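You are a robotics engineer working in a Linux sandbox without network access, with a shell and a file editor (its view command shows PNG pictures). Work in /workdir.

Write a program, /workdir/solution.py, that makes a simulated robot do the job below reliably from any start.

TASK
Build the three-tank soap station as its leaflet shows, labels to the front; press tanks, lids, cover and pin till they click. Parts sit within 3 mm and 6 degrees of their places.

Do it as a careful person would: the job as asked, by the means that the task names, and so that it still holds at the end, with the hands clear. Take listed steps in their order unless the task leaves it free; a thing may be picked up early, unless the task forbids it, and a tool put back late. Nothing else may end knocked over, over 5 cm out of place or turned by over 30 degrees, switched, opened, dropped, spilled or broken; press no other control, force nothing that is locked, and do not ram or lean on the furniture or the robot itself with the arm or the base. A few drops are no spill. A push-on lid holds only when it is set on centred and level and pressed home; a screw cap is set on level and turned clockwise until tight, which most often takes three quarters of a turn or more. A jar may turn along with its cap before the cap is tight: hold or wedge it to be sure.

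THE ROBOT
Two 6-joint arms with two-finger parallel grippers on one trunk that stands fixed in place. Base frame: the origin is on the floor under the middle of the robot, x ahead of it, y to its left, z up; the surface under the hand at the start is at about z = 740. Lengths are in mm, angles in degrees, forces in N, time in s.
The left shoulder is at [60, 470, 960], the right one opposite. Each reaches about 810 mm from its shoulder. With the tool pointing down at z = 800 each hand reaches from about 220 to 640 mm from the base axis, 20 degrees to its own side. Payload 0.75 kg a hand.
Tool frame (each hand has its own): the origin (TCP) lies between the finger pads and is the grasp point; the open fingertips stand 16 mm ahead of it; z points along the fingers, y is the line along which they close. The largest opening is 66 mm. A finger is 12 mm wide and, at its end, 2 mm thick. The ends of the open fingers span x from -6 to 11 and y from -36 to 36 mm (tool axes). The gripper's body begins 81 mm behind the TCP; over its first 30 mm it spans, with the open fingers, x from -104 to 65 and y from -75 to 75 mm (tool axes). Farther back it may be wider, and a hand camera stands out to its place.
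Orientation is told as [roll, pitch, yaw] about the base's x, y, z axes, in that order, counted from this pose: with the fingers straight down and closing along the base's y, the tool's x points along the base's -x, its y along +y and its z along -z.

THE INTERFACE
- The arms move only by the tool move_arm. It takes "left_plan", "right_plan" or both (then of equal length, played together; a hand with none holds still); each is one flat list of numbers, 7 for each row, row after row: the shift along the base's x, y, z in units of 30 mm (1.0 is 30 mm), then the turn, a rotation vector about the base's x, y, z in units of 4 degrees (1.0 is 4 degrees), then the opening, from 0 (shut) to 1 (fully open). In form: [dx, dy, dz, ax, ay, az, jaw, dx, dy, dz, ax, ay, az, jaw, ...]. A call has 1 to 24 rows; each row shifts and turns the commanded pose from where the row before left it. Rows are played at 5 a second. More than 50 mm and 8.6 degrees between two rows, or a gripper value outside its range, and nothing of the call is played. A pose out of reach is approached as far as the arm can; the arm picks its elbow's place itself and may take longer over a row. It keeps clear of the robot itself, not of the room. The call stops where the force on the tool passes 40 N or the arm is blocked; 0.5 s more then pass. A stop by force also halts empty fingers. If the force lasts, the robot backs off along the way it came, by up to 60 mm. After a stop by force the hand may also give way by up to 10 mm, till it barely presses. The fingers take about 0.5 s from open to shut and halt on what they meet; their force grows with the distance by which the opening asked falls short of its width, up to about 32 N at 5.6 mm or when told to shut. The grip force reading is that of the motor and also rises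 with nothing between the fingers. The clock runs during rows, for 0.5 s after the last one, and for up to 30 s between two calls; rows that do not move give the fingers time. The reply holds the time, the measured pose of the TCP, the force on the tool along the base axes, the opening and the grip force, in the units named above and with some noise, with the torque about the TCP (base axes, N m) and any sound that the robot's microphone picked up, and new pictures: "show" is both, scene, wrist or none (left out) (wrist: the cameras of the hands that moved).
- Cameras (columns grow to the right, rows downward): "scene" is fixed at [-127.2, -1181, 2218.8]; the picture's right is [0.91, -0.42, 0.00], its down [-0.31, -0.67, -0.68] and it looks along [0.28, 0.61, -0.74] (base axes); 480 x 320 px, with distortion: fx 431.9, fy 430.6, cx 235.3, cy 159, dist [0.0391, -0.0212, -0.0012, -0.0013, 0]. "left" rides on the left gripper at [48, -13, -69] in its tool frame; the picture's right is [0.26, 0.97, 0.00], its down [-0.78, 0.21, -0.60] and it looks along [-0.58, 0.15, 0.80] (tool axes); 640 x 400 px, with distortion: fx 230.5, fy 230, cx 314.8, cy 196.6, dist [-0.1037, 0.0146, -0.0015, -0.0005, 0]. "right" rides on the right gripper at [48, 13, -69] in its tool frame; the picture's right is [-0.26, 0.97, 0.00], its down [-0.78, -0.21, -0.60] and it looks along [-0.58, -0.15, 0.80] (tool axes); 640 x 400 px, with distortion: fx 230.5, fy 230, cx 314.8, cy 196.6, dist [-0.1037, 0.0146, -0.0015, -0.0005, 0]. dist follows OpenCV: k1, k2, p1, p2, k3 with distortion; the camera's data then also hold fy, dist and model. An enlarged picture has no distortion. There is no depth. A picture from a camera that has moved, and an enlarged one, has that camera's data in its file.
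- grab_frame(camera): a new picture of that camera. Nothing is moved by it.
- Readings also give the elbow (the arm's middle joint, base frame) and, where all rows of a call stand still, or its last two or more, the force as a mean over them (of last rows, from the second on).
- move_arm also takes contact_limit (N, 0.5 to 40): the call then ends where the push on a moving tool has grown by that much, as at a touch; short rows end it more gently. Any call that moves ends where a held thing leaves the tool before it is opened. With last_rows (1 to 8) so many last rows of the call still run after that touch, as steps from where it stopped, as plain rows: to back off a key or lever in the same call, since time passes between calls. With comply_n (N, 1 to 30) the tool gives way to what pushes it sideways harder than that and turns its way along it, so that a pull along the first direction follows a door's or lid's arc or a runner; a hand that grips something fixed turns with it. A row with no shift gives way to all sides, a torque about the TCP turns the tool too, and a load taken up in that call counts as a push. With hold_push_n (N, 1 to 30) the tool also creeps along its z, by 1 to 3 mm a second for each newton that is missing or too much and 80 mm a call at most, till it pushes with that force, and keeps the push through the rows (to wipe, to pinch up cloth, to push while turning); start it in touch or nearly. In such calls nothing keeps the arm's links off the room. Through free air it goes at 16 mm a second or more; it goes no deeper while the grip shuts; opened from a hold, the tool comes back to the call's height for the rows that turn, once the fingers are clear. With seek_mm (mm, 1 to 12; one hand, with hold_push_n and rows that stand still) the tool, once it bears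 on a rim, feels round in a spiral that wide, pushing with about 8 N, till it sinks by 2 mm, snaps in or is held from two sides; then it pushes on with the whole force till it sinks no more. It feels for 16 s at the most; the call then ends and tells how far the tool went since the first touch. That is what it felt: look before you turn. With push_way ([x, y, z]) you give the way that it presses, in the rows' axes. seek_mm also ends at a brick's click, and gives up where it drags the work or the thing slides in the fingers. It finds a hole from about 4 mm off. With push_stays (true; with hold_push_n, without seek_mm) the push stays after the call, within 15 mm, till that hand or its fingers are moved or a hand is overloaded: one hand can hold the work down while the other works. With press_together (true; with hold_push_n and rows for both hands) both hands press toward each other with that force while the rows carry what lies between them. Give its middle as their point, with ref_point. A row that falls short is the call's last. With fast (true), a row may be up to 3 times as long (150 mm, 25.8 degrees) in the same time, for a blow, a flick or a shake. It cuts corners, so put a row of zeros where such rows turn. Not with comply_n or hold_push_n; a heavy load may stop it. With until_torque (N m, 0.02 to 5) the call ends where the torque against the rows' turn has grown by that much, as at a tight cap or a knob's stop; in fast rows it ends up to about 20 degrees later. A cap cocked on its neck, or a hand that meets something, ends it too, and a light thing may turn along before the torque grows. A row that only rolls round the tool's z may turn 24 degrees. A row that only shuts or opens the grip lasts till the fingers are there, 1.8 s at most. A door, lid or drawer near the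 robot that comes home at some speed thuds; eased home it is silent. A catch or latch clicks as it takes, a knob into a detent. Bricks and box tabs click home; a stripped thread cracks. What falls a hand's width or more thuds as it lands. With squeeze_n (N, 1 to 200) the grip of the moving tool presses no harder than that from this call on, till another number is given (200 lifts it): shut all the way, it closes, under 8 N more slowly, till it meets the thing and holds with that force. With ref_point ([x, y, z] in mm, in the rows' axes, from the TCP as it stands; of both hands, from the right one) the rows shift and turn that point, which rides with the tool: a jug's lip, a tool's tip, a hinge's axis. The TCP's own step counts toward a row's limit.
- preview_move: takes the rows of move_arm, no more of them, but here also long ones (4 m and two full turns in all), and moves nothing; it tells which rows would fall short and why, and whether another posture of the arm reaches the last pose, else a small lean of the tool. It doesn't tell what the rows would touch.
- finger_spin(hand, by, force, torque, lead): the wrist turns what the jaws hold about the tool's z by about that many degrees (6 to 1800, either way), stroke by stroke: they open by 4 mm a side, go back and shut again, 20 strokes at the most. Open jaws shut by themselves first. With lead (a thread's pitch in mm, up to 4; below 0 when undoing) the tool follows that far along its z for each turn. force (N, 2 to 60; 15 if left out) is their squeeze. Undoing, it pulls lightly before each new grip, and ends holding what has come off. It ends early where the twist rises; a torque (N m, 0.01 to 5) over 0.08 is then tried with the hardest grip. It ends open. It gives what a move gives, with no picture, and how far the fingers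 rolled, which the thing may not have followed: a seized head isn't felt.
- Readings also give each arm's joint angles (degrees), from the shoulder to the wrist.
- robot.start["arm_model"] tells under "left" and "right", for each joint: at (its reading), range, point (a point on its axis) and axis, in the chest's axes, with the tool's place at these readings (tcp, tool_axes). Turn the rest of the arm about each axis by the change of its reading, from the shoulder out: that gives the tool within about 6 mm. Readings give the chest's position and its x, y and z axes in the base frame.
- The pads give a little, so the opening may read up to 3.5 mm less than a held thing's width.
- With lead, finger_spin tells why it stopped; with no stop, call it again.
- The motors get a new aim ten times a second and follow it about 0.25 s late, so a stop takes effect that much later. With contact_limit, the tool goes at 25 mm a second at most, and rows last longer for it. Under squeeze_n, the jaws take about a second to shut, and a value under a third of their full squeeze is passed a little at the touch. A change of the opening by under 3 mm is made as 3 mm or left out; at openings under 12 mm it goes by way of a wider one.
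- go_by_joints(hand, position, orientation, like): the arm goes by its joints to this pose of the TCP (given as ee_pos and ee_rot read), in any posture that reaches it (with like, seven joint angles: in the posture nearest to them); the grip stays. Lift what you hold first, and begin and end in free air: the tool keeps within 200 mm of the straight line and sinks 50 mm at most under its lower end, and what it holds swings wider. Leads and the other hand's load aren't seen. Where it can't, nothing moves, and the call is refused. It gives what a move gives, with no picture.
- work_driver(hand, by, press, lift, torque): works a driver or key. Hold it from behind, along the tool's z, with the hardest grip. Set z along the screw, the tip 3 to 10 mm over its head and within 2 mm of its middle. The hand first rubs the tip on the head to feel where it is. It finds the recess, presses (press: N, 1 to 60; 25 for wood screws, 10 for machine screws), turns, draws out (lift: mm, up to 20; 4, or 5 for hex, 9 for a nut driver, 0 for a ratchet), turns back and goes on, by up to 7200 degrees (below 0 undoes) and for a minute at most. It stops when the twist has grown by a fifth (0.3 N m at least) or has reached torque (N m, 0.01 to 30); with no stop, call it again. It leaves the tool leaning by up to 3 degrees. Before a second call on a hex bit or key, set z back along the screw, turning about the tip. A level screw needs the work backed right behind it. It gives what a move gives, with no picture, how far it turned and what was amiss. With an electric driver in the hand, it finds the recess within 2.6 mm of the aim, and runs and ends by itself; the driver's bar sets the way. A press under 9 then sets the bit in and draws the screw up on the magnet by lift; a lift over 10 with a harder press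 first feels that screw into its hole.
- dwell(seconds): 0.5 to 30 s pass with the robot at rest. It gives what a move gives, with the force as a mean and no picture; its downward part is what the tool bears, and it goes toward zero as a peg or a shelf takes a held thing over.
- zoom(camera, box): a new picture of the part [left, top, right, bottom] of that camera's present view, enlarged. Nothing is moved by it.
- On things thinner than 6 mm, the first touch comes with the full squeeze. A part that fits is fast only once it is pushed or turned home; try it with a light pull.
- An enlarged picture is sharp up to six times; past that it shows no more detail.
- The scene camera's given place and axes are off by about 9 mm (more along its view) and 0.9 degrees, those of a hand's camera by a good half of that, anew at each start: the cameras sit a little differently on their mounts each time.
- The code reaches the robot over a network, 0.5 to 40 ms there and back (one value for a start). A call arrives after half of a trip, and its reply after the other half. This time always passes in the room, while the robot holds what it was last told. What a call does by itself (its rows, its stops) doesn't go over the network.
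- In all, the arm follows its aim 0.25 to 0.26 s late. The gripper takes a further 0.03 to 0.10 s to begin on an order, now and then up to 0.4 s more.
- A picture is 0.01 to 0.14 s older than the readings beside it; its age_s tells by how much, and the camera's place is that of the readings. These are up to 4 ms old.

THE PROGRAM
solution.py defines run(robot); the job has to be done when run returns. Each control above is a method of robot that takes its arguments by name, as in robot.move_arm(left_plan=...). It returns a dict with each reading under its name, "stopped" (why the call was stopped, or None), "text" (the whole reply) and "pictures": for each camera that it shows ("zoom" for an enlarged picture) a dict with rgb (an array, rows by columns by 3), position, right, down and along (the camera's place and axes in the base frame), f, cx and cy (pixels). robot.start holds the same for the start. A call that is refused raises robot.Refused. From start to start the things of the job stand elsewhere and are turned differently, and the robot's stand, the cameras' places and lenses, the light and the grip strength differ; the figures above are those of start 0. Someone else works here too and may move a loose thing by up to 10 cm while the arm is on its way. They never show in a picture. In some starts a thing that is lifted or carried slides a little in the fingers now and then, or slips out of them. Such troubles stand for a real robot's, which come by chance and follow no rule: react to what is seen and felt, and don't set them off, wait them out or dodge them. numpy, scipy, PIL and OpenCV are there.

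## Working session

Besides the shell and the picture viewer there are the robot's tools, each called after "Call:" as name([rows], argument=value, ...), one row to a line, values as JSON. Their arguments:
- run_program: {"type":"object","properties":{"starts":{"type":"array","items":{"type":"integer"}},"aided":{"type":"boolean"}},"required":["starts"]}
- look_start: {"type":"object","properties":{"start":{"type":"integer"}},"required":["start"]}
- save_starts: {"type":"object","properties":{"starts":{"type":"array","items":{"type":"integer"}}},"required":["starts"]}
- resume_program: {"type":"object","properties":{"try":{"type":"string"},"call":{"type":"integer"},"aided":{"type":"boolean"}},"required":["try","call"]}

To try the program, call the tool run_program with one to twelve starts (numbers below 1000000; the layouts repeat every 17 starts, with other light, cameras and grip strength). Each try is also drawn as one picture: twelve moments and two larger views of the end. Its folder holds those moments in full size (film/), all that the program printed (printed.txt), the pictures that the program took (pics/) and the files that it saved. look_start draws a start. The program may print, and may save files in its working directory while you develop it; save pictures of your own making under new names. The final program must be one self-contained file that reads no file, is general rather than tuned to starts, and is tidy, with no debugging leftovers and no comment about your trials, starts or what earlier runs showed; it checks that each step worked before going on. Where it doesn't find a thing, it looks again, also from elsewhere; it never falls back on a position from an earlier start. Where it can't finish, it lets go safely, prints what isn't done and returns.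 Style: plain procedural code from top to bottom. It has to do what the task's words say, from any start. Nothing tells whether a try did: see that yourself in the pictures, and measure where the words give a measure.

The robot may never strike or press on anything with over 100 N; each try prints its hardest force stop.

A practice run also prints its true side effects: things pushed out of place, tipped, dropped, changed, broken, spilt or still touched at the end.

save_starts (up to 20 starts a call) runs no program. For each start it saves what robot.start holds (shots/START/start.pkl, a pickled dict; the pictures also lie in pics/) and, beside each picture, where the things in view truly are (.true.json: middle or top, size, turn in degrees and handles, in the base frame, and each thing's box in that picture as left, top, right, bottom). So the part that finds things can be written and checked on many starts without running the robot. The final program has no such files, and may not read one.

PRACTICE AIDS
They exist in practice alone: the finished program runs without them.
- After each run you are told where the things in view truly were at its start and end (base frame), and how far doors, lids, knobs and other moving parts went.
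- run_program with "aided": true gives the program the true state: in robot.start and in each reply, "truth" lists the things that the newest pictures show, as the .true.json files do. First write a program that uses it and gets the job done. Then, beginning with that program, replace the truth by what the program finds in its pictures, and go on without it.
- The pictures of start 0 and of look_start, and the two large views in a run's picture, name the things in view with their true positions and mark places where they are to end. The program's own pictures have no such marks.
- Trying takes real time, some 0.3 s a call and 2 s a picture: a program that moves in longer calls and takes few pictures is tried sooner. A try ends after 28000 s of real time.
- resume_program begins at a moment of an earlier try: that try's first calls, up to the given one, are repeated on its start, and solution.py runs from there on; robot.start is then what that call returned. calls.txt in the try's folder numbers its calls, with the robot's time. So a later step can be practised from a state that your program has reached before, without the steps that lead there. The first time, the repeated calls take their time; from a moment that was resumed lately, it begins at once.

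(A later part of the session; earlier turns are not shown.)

View /workdir/dev/m.png

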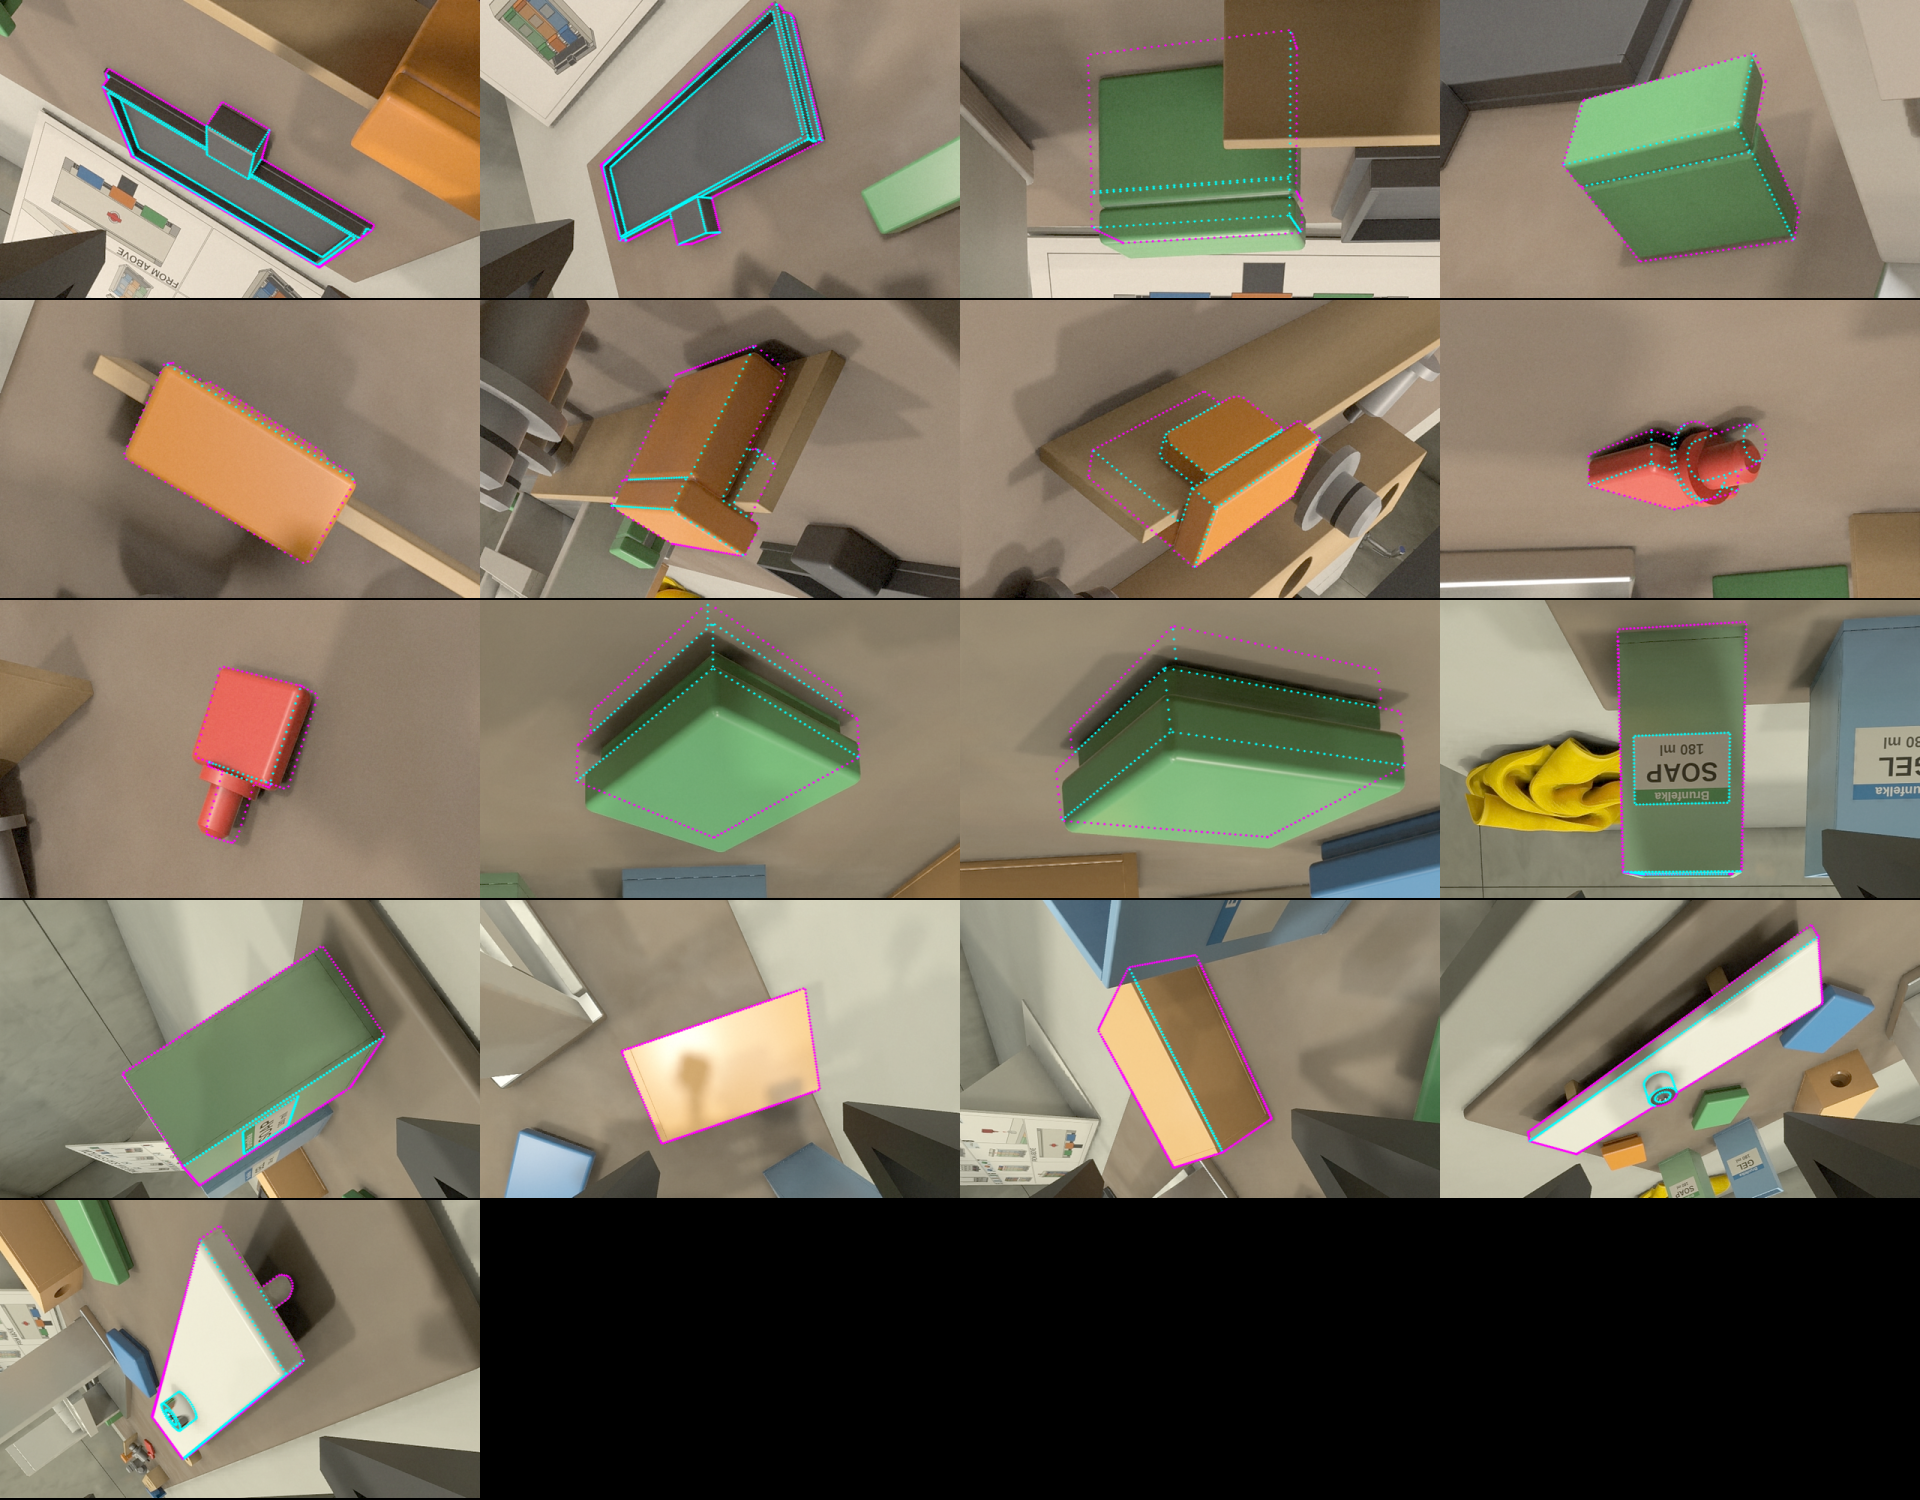

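```bash
cd /workdir && ls -la . src dev runs && wc -l src/* dev/*.py
```

```text
.:
total 84
drwxr-xr-x  8 agent agent  4096 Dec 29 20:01 .
drwxr-xr-x 22 root  root   4096 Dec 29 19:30 ..
drwxr-xr-x  2 agent agent  4096 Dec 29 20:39 dev
drwxr-xr-x  2 agent agent  4096 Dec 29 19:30 pics
drwxr-xr-x 17 agent agent  4096 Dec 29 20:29 runs
drwxr-xr-x 19 agent agent  4096 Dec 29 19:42 shots
-rw-r--r--  1 agent agent 46070 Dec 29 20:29 solution.py
drwxr-xr-x  2 agent agent  4096 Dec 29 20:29 src
drwxr-xr-x  3 agent agent  4096 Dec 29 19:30 start0

dev:
total 91024
drwxr-xr-x 2 agent agent     4096 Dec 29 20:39 .
drwxr-xr-x 8 agent agent     4096 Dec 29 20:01 ..
-rw-r--r-- 1 agent agent 81157040 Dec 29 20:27 V1.pkl
-rw-r--r-- 1 agent agent     4246 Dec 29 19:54 ba_stand.py
-rw-r--r-- 1 agent agent      780 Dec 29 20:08 body.py
-rw-r--r-- 1 agent agent      356 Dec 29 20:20 build.py
-rw-r--r-- 1 agent agent     1613 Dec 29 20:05 cal1.py
-rw-r--r-- 1 agent agent     2392 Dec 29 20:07 cal2.py
-rw-r--r-- 1 agent agent      846 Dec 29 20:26 cal3.py
-rw-r--r-- 1 agent agent      244 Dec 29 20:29 dbg.py
-rw-r--r-- 1 agent agent      560 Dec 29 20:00 finger.pkl
-rw-r--r-- 1 agent agent     2276 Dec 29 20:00 fit_finger.py
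-rw-r--r-- 1 agent agent     1104 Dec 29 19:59 fit_finger0.py
-rw-r--r-- 1 agent agent     1208 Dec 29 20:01 fit_finger2.py
-rw-r--r-- 1 agent agent     3874 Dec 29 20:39 fit_parts.py
-rw-r--r-- 1 agent agent     1502 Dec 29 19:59 fit_stand.py
-rw-r--r-- 1 agent agent      785 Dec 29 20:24 fr.py
-rw-r--r-- 1 agent agent     3456 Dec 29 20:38 lib.py
-rw-r--r-- 1 agent agent  3217533 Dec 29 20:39 m.png
-rw-r--r-- 1 agent agent  1976835 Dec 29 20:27 m1.png
-rw-r--r-- 1 agent agent      763 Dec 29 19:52 mont.py
-rw-r--r-- 1 agent agent  2541355 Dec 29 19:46 mos.png
-rw-r--r-- 1 agent agent     1012 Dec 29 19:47 mos.py
-rw-r--r-- 1 agent agent     1025 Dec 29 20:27 ortho.py
-rw-r--r-- 1 agent agent      582 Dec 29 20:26 plat.py
-rw-r--r-- 1 agent agent      782 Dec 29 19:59 s_T.pkl
-rw-r--r-- 1 agent agent      454 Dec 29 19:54 s_corr.pkl
-rw-r--r-- 1 agent agent  4192017 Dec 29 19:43 scenes.png
-rw-r--r-- 1 agent agent     2491 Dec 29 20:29 t_collect.py
-rw-r--r-- 1 agent agent     1933 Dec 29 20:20 t_motion.py
-rw-r--r-- 1 agent agent      498 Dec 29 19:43 truths.py
-rw-r--r-- 1 agent agent     3535 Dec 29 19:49 xlib.py

runs:
total 68
drwxr-xr-x 17 agent agent 4096 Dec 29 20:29 .
drwxr-xr-x  8 agent agent 4096 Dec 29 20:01 ..
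drwxr-xr-x  3 agent agent 4096 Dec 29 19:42 002_start1
drwxr-xr-x  4 agent agent 4096 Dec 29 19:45 003_start1
drwxr-xr-x  4 agent agent 4096 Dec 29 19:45 004_start1
drwxr-xr-x  4 agent agent 4096 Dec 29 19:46 005_start1
drwxr-xr-x  4 agent agent 4096 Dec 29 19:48 006_start2
drwxr-xr-x  4 agent agent 4096 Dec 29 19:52 007_start11
drwxr-xr-x  4 agent agent 4096 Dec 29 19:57 008_start7
drwxr-xr-x  4 agent agent 4096 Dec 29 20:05 009_start1
drwxr-xr-x  4 agent agent 4096 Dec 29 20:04 009_start11
drwxr-xr-x  4 agent agent 4096 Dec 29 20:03 009_start8
drwxr-xr-x  4 agent agent 4096 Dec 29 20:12 010_start1
drwxr-xr-x  4 agent agent 4096 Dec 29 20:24 011_start1
drwxr-xr-x  4 agent agent 4096 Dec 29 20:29 012_start11
drwxr-xr-x  4 agent agent 4096 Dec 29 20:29 012_start3
drwxr-xr-x  4 agent agent 4096 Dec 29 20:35 013_start3

src:
total 64
drwxr-xr-x 2 agent agent  4096 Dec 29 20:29 .
drwxr-xr-x 8 agent agent  4096 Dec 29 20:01 ..
-rw-r--r-- 1 agent agent  8431 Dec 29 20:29 10_geom.py
-rw-r--r-- 1 agent agent  2686 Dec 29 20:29 20_shapes.py
-rw-r--r-- 1 agent agent  3076 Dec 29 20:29 25_arm.py
-rw-r--r-- 1 agent agent 11547 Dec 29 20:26 30_vision.py
-rw-r--r-- 1 agent agent  4757 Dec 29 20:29 40_motion.py
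-rw-r--r-- 1 agent agent  4621 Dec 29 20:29 45_calib.py
-rw-r--r-- 1 agent agent  8139 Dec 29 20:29 50_route.py
  202 src/10_geom.py
   57 src/20_shapes.py
   64 src/25_arm.py
  212 src/30_vision.py
  108 src/40_motion.py
  108 src/45_calib.py
  153 src/50_route.py
   29 dev/ba_stand.py
   11 dev/body.py
    4 dev/build.py
   23 dev/cal1.py
   36 dev/cal2.py
   13 dev/cal3.py
    3 dev/dbg.py
   33 dev/fit_finger.py
   18 dev/fit_finger0.py
   20 dev/fit_finger2.py
   45 dev/fit_parts.py
   17 dev/fit_stand.py
   14 dev/fr.py
   56 dev/lib.py
   15 dev/mont.py
   16 dev/mos.py
   14 dev/ortho.py
    8 dev/plat.py
   31 dev/t_collect.py
   24 dev/t_motion.py
    9 dev/truths.py
   68 dev/xlib.py
 1411 total
```

```bash
cd /workdir && cat src/10_geom.py src/20_shapes.py src/25_arm.py
```

```text
import itertools
from types import SimpleNamespace as Record

import cv2
import numpy as np
from scipy.optimize import least_squares
from scipy.spatial import ConvexHull
from scipy.spatial.transform import Rotation

# ----------------------------------------------------------------------------
# Rigid poses (4 x 4, mm) and small steps (3 shifts in mm, 3 turns in degrees)
# ----------------------------------------------------------------------------

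DEG = np.pi / 180
EX, EY, EZ = np.eye(3)


def unit(v):
    return v / np.maximum(np.linalg.norm(v, axis=-1, keepdims=True), 1e-9)


def turn(axis, degrees):
    """Rotation matrices; like the helpers below, it also takes stacks."""
    vector = np.asarray(axis, float) * (np.asarray(degrees, float)[..., None] * DEG)
    return Rotation.from_rotvec(vector.reshape(-1, 3)).as_matrix().reshape(*vector.shape, 3)


def rotvec(R):
    return Rotation.from_matrix(R.reshape(-1, 3, 3)).as_rotvec().reshape(R.shape[:-1]) / DEG


def pose(position=(0, 0, 0), R=np.eye(3)):
    T = np.zeros((*np.broadcast_shapes(np.shape(position)[:-1], R.shape[:-2]), 4, 4))
    T[..., :3, :3], T[..., :3, 3], T[..., 3, 3] = R, position, 1
    return T


def inv(T):
    R = np.swapaxes(T[..., :3, :3], -1, -2)
    return pose(-(R @ T[..., :3, 3:])[..., 0], R)


def apply(T, points):
    origin = T[..., :3, 3] if T.ndim == 2 or np.ndim(points) == 1 else T[..., None, :3, 3]
    return np.asarray(points, float) @ np.swapaxes(T[..., :3, :3], -1, -2) + origin


def shifted(T, shift):
    return pose(T[..., :3, 3] + shift, T[..., :3, :3])


def stepped(T, step):
    """T shifted, and turned about its own origin, in the axes of its parent frame."""
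    step = np.asarray(step, float)
    return pose(T[..., :3, 3] + step[..., :3], turn(step[..., 3:], 1) @ T[..., :3, :3])


def step_between(A, B):
    R = B[..., :3, :3] @ np.swapaxes(A[..., :3, :3], -1, -2)
    return np.concatenate([B[..., :3, 3] - A[..., :3, 3], rotvec(R)], -1)


def gap(A, B):
    """Distance and angle between two poses."""
    step = step_between(A, B)
    return np.linalg.norm(step[..., :3], axis=-1), np.linalg.norm(step[..., 3:], axis=-1)


def tilt_of(T):
    return np.arccos(np.clip(T[2, 2], -1, 1)) / DEG


def covariance(*sigmas):
    return np.diag(np.array(sigmas, float) ** 2)


def information(*sigmas):
    return np.linalg.inv(covariance(*sigmas))


# ----------------------------------------------------------------------------
# Shapes: unions of convex solids, with lines drawn on their faces
# ----------------------------------------------------------------------------

def solid(points, bevel=0.0):
    points = np.array(points, float)
    hull = ConvexHull(points)
    rounded = np.round(hull.equations * [1e3, 1e3, 1e3, 20]) + 0.0
    _, first, face = np.unique(rounded, axis=0, return_index=True, return_inverse=True)
    face, planes, edges = face.ravel(), hull.equations[first], []
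    for i, neighbours in enumerate(hull.neighbors):
        for k, j in enumerate(neighbours):
            n1, n2 = planes[face[i], :3], planes[face[j], :3]
            if i < j and n1 @ n2 < 0.9999:
                edges.append((*np.delete(hull.simplices[i], k), n1, n2))
    return Record(points=points, planes=planes, edges=edges, bevel=bevel, triangles=points[hull.simplices],
                  low=points.min(0), high=points.max(0))


def box(x0, x1, y0, y1, z0, z1, bevel=0.0):
    return solid(list(itertools.product((x0, x1), (y0, y1), (z0, z1))), bevel)


def circle(x, y, z, radius, n=20):
    a = np.arange(n) * 2 * np.pi / n
    return np.c_[x + radius * np.cos(a), y + radius * np.sin(a), np.full(n, float(z))]


def lathe(x, y, *profile):
    """A round solid from (radius, height) pairs."""
    return solid(np.vstack([circle(x, y, z, r) for r, z in profile]))


def rectangle(x0, x1, y0, y1, z):
    return [(x0, y0, z), (x1, y0, z), (x1, y1, z), (x0, y1, z)]


def outline(points, normal=EZ):
    """A closed line on a face, such as the rim of a hole or of a label."""
    n = len(points)
    edges = [(i, (i + 1) % n, np.array(normal, float), np.array(normal, float)) for i in range(n)]
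    return Record(points=np.array(points, float), planes=None, edges=edges, bevel=0.0)


def depth_outside(planes, points):
    """For each point and solid, a lower bound of the distance (below zero inside)."""
    flat = points @ planes.flat[:, :3].T + planes.flat[:, 3]
    return np.maximum.reduceat(flat, planes.starts, axis=-1)


def stack_planes(blocks):
    return Record(flat=np.vstack(blocks), starts=np.cumsum([0] + [len(b) for b in blocks[:-1]]))


def make_shape(parts, spacing):
    """Samples every edge of the parts that is not buried in, or flush with, another part."""
    solids = [p for p in parts if p.planes is not None]
    planes = stack_planes([p.planes for p in solids])
    corners, rows, offset = np.vstack([p.points for p in parts]), [], 0
    for part in parts:
        for a, b, n1, n2 in part.edges:
            n = max(1, round(np.linalg.norm(part.points[a] - part.points[b]) / spacing))
            drawn = part.planes is None
            rows += [(a + offset, b + offset, (k + 0.5) / n, *n1, *n2, part.bevel, drawn)
                     for k in range(n)]
        offset += len(part.points)
    rows = np.array(rows)
    a, b = corners[rows[:, 0].astype(int)], corners[rows[:, 1].astype(int)]
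    points, n1, n2, drawn = a + (b - a) * rows[:, 2:3], rows[:, 3:6], rows[:, 6:9], rows[:, 10] > 0
    along1, along2 = unit(n2 - n1 * np.sum(n1 * n2, 1)[:, None]), unit(n1 - n2 * np.sum(n1 * n2, 1)[:, None])

    def inside(p):
        return depth_outside(planes, p).min(1) < 0

    covered1, covered2 = inside(points + 0.1 * n1 - 0.2 * along1), inside(points + 0.1 * n2 - 0.2 * along2)
    beyond = inside(points + 0.1 * unit(n1 + n2))
    keep = drawn | ~((covered1 & covered2) | ((covered1 | covered2) & ~beyond))
    return Record(points=points[keep], tangent=unit(b - a)[keep], n1=n1[keep], n2=n2[keep],
                  bevel=rows[keep, 9], smooth=((np.sum(n1 * n2, 1) > 0.85) & ~drawn)[keep],
                  source=rows[keep, :3], corners=corners, solids=solids, planes=planes,
                  low=corners.min(0), high=corners.max(0), centre=(corners.min(0) + corners.max(0)) / 2,
                  radius=np.linalg.norm(np.ptp(corners, axis=0)) / 2)


def ray_hits(shape, start, ends, far=1.0):
    """Which lines from one point toward the ends pass through the shape."""
    flat, starts = shape.planes.flat, shape.planes.starts
    slope = (ends - start) @ flat[:, :3].T
    slope[np.abs(slope) < 1e-9] = 1e-9
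    t = -(flat[:, :3] @ start + flat[:, 3]) / slope
    enter = np.maximum.reduceat(np.where(slope < 0, t, 0.0), starts, axis=1)
    leave = np.minimum.reduceat(np.where(slope > 0, t, far), starts, axis=1)
    return (enter < leave).any(1)


def surface_points(solids, spacing):
    """Points about that far apart on the solids' faces, their corners first."""
    points = [s.points for s in solids]
    for a, b, c in np.vstack([s.triangles for s in solids]):
        n = int(2 * max(np.linalg.norm(b - a), np.linalg.norm(c - a), np.linalg.norm(c - b)) / spacing) + 1
        i, j = np.triu_indices(n + 1)
        points.append(a + np.outer(i, b - a) / n + np.outer(j - i, c - a) / n)
    points = np.vstack(points)
    return points[np.unique(np.round(points / spacing) + 0.0, axis=0, return_index=True)[1]]


def clearance(points, slack, obstacles, enough=15.0):
    """For each set of points, the least distance from the obstacles, less each point's slack."""
    least, reach = np.full(len(points), enough), enough + np.broadcast_to(slack, points.shape[:2])
    low, high = points.min(1), points.max(1)
    for shape, T in obstacles:
        middle = apply(T, shape.centre)
        sets = np.flatnonzero(np.linalg.norm(middle - np.clip(middle, low, high), axis=1) < shape.radius + reach.max())
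        local = apply(inv(T), points[sets])
        row, column = np.nonzero(np.maximum(shape.low - local, local - shape.high).max(-1) < reach[sets])
        local, row = local[row, column], sets[row]
        spare = reach[row, column]
        for part in shape.solids if len(row) else ():
            near = np.maximum(part.low - local, local - part.high).max(-1) < spare
            distance = (local[near] @ part.planes[:, :3].T + part.planes[:, 3]).max(1)
            np.minimum.at(least, row[near], distance - spare[near] + enough)
    return least


# ----------------------------------------------------------------------------
# The kit. Each part's frame is as it sits in the stand: x to the back, z up
# ----------------------------------------------------------------------------

def stand_parts():
    parts = [box(-40, 40, -108, 108, 0, 10, 0.8), box(32, 40, -93, 93, 10, 20, 0.5),
             box(-32, 32, -94, 94, 62, 78), box(-18, -13, -94, 94, 78, 81.8), box(23, 28, -94, 94, 78, 81.8)]
    for side in (-1, 1):
        parts += [box(-21.5, 31.5, 94 * side, 108 * side, 10, 200, 0.3), outline(circle(5, 101 * side, 200, 4.45))]
    for y in (-60, 0, 60):
        parts += [outline(circle(5, y, 78, 10.4)), outline(rectangle(-28, -22, y - 15.6, y + 15.6, 78))]
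    for y in (-90, -30, 30, 90):
        section = ((-3.4, 78), (3.4, 78), (-3.4, 90), (3.4, 90), (0, 98))
        parts.append(solid([(x, y + dy, z) for x in (-10, 20) for dy, z in section]))
    return parts


def board_parts():
    """The board round the stand's first place, with the holders that the parts come in."""
    parts = [box(-183, 133, -417, 417, -10, 0), box(-168, -132, 170, 390, 0, 32), box(-62.5, -57.5, 170, 390, 0, 33),
             lathe(-155, -122, (10, 0), (10, 16))]
    parts += [box(-150, -110, y - 5, y + 5, 0, 16) for y in (-340, -220)]
    return parts + [outline(circle(-150, y, 32, 10.5)) for y in (205, 280, 355)]


def finger_parts(side):
    """One finger with its tip's inner face at y = 0, in the tool's frame."""
    def inner(z):
        return 0.1 * (16 - z)

    wedge = [(x, y, 16) for x in (-2, 8.1) for y in (0, 1.65)] + [(-14, 25.5, -37.5)]
    wedge += [(x, y, z) for x, z in ((18.7, -37.5), (18.7, -55), (-27.3, -55)) for y in (inner(z), 25.5)]
    knuckle = [(x, y, z) for x, z, _ in circle(18.3, -49.4, 0, 9.1, 16) for y in (inner(z), 25.5)]
    window = [(x, inner(z), z) for x, z in ((1.85, -1.2), (10.2, -43.4), (-15.4, -49.1))]
    mirror = np.array([1, side, 1])
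    return [solid(wedge * mirror), solid(knuckle * mirror), box(-15, 19.4, 7.3 * side, 25.5 * side, -81, -55),
            outline(window * mirror, (0, -side, 0))]


def moved_parts(parts, shift):
    return [outline(p.points + shift, p.edges[0][2]) if p.planes is None else solid(p.points + shift, p.bevel)
            for p in parts]


def fingers_shape(width):
    return make_shape([p for side in (-1, 1) for p in moved_parts(finger_parts(side), side * width / 2 * EY)], 1.5)


STAND = make_shape(stand_parts(), 3)
BOARD = make_shape(board_parts(), 5)
FINGERS = {side: make_shape(finger_parts(side), 20) for side in (-1, 1)}


def finger_blockers(T, width):
    return [(FINGERS[side], T @ pose(side * width / 2 * EY)) for side in (-1, 1)]


# ----------------------------------------------------------------------------
# Arm kinematics. Joints are counted for both arms as for the right one
# ----------------------------------------------------------------------------

UPPER_ARM, FOREARM, HAND = np.array([60.0, 0, 300]), 300.0, 199.7
JOINT_AXES = (EZ, EY, EY, EZ, EY, EZ)
JOINT_LINKS = (0 * EZ, UPPER_ARM, FOREARM * EZ, 0 * EZ, 0 * EZ, HAND * EZ)
JOINT_LOW = np.array([-120, -80, 24, -170, 10, -170.0])    # inside the real ranges, and clear of the
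JOINT_HIGH = np.array([120, 66, 160, 170, 110, 170.0])     # stretched elbow and the straight wrist
MIRROR = {"left": np.array([-1, 1, 1, -1, 1, -1]), "right": np.ones(6)}


def forward(joints):
    """The tool's pose from the shoulder, and each joint's place and axis."""
    R, p, places, axes = np.eye(3), np.zeros((*joints.shape[:-1], 3)), [], []
    for j, (axis, link) in enumerate(zip(JOINT_AXES, JOINT_LINKS)):
        R = R @ turn(axis, joints[..., j])
        places.append(p)
        axes.append(R @ axis)
        p = p + R @ link
    return pose(p, R), np.stack(places, -2), np.stack(axes, -2)


def jacobian(joints):
    """The tool's step for one degree of each joint."""
    T, places, axes = forward(joints)
    return np.hstack([np.cross(axes, T[:3, 3] - places) * DEG, axes]).T


def backward(T):
    """The joints for tool poses from the shoulder: elbow up, wrist bent the one way."""
    x, y, z = np.moveaxis(T[..., :3, 3] - HAND * T[..., :3, 2], -1, 0)
    upper, offset = np.linalg.norm(UPPER_ARM), np.arctan2(UPPER_ARM[0], UPPER_ARM[2])
    bend = np.arccos(np.clip((x * x + y * y + z * z - upper ** 2 - FOREARM ** 2) / (2 * upper * FOREARM), -1, 1))
    lean = np.arctan2(np.hypot(x, y), z) - np.arctan2(FOREARM * np.sin(bend), upper + FOREARM * np.cos(bend))
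    waist, shoulder, elbow = np.arctan2(y, x) / DEG, (lean - offset) / DEG, (bend + offset) / DEG
    W = turn(EY, -shoulder - elbow) @ turn(EZ, -waist) @ T[..., :3, :3]
    wrist = (np.arctan2(W[..., 1, 2], W[..., 0, 2]), np.arccos(np.clip(W[..., 2, 2], -1, 1)),
             np.arctan2(W[..., 2, 1], -W[..., 2, 0]))
    return np.stack([waist, shoulder, elbow, *(np.array(wrist) / DEG)], -1)


def joint_room(joints):
    """How many degrees the nearest joint limit is away."""
    return np.minimum(joints - JOINT_LOW, JOINT_HIGH - joints).min(-1)


def read_pose(reply, hand):
    R = Rotation.from_euler("xyz", reply[hand + "_ee_rot"], degrees=True).as_matrix()
    return pose(reply[hand + "_ee_pos"], R @ np.diag([-1.0, 1, -1]))


def joints_near(joints, T):
    """Joint readings, sharpened by the finer reading of the tool's pose from the shoulder."""
    J, weight = jacobian(joints), information(0.15, 0.15, 0.15, 0.05, 0.05, 0.05)
    miss = step_between(forward(joints)[0], T)
    return joints + np.linalg.solve(J.T @ weight @ J + np.eye(6) / 0.1 ** 2, J.T @ weight @ miss)


def read_joints(reply, hand, shoulder):
    joints = np.delete(reply[hand + "_joint angles"], 2) * MIRROR[hand]
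    return joints_near(joints, shifted(read_pose(reply, hand), -shoulder))
```

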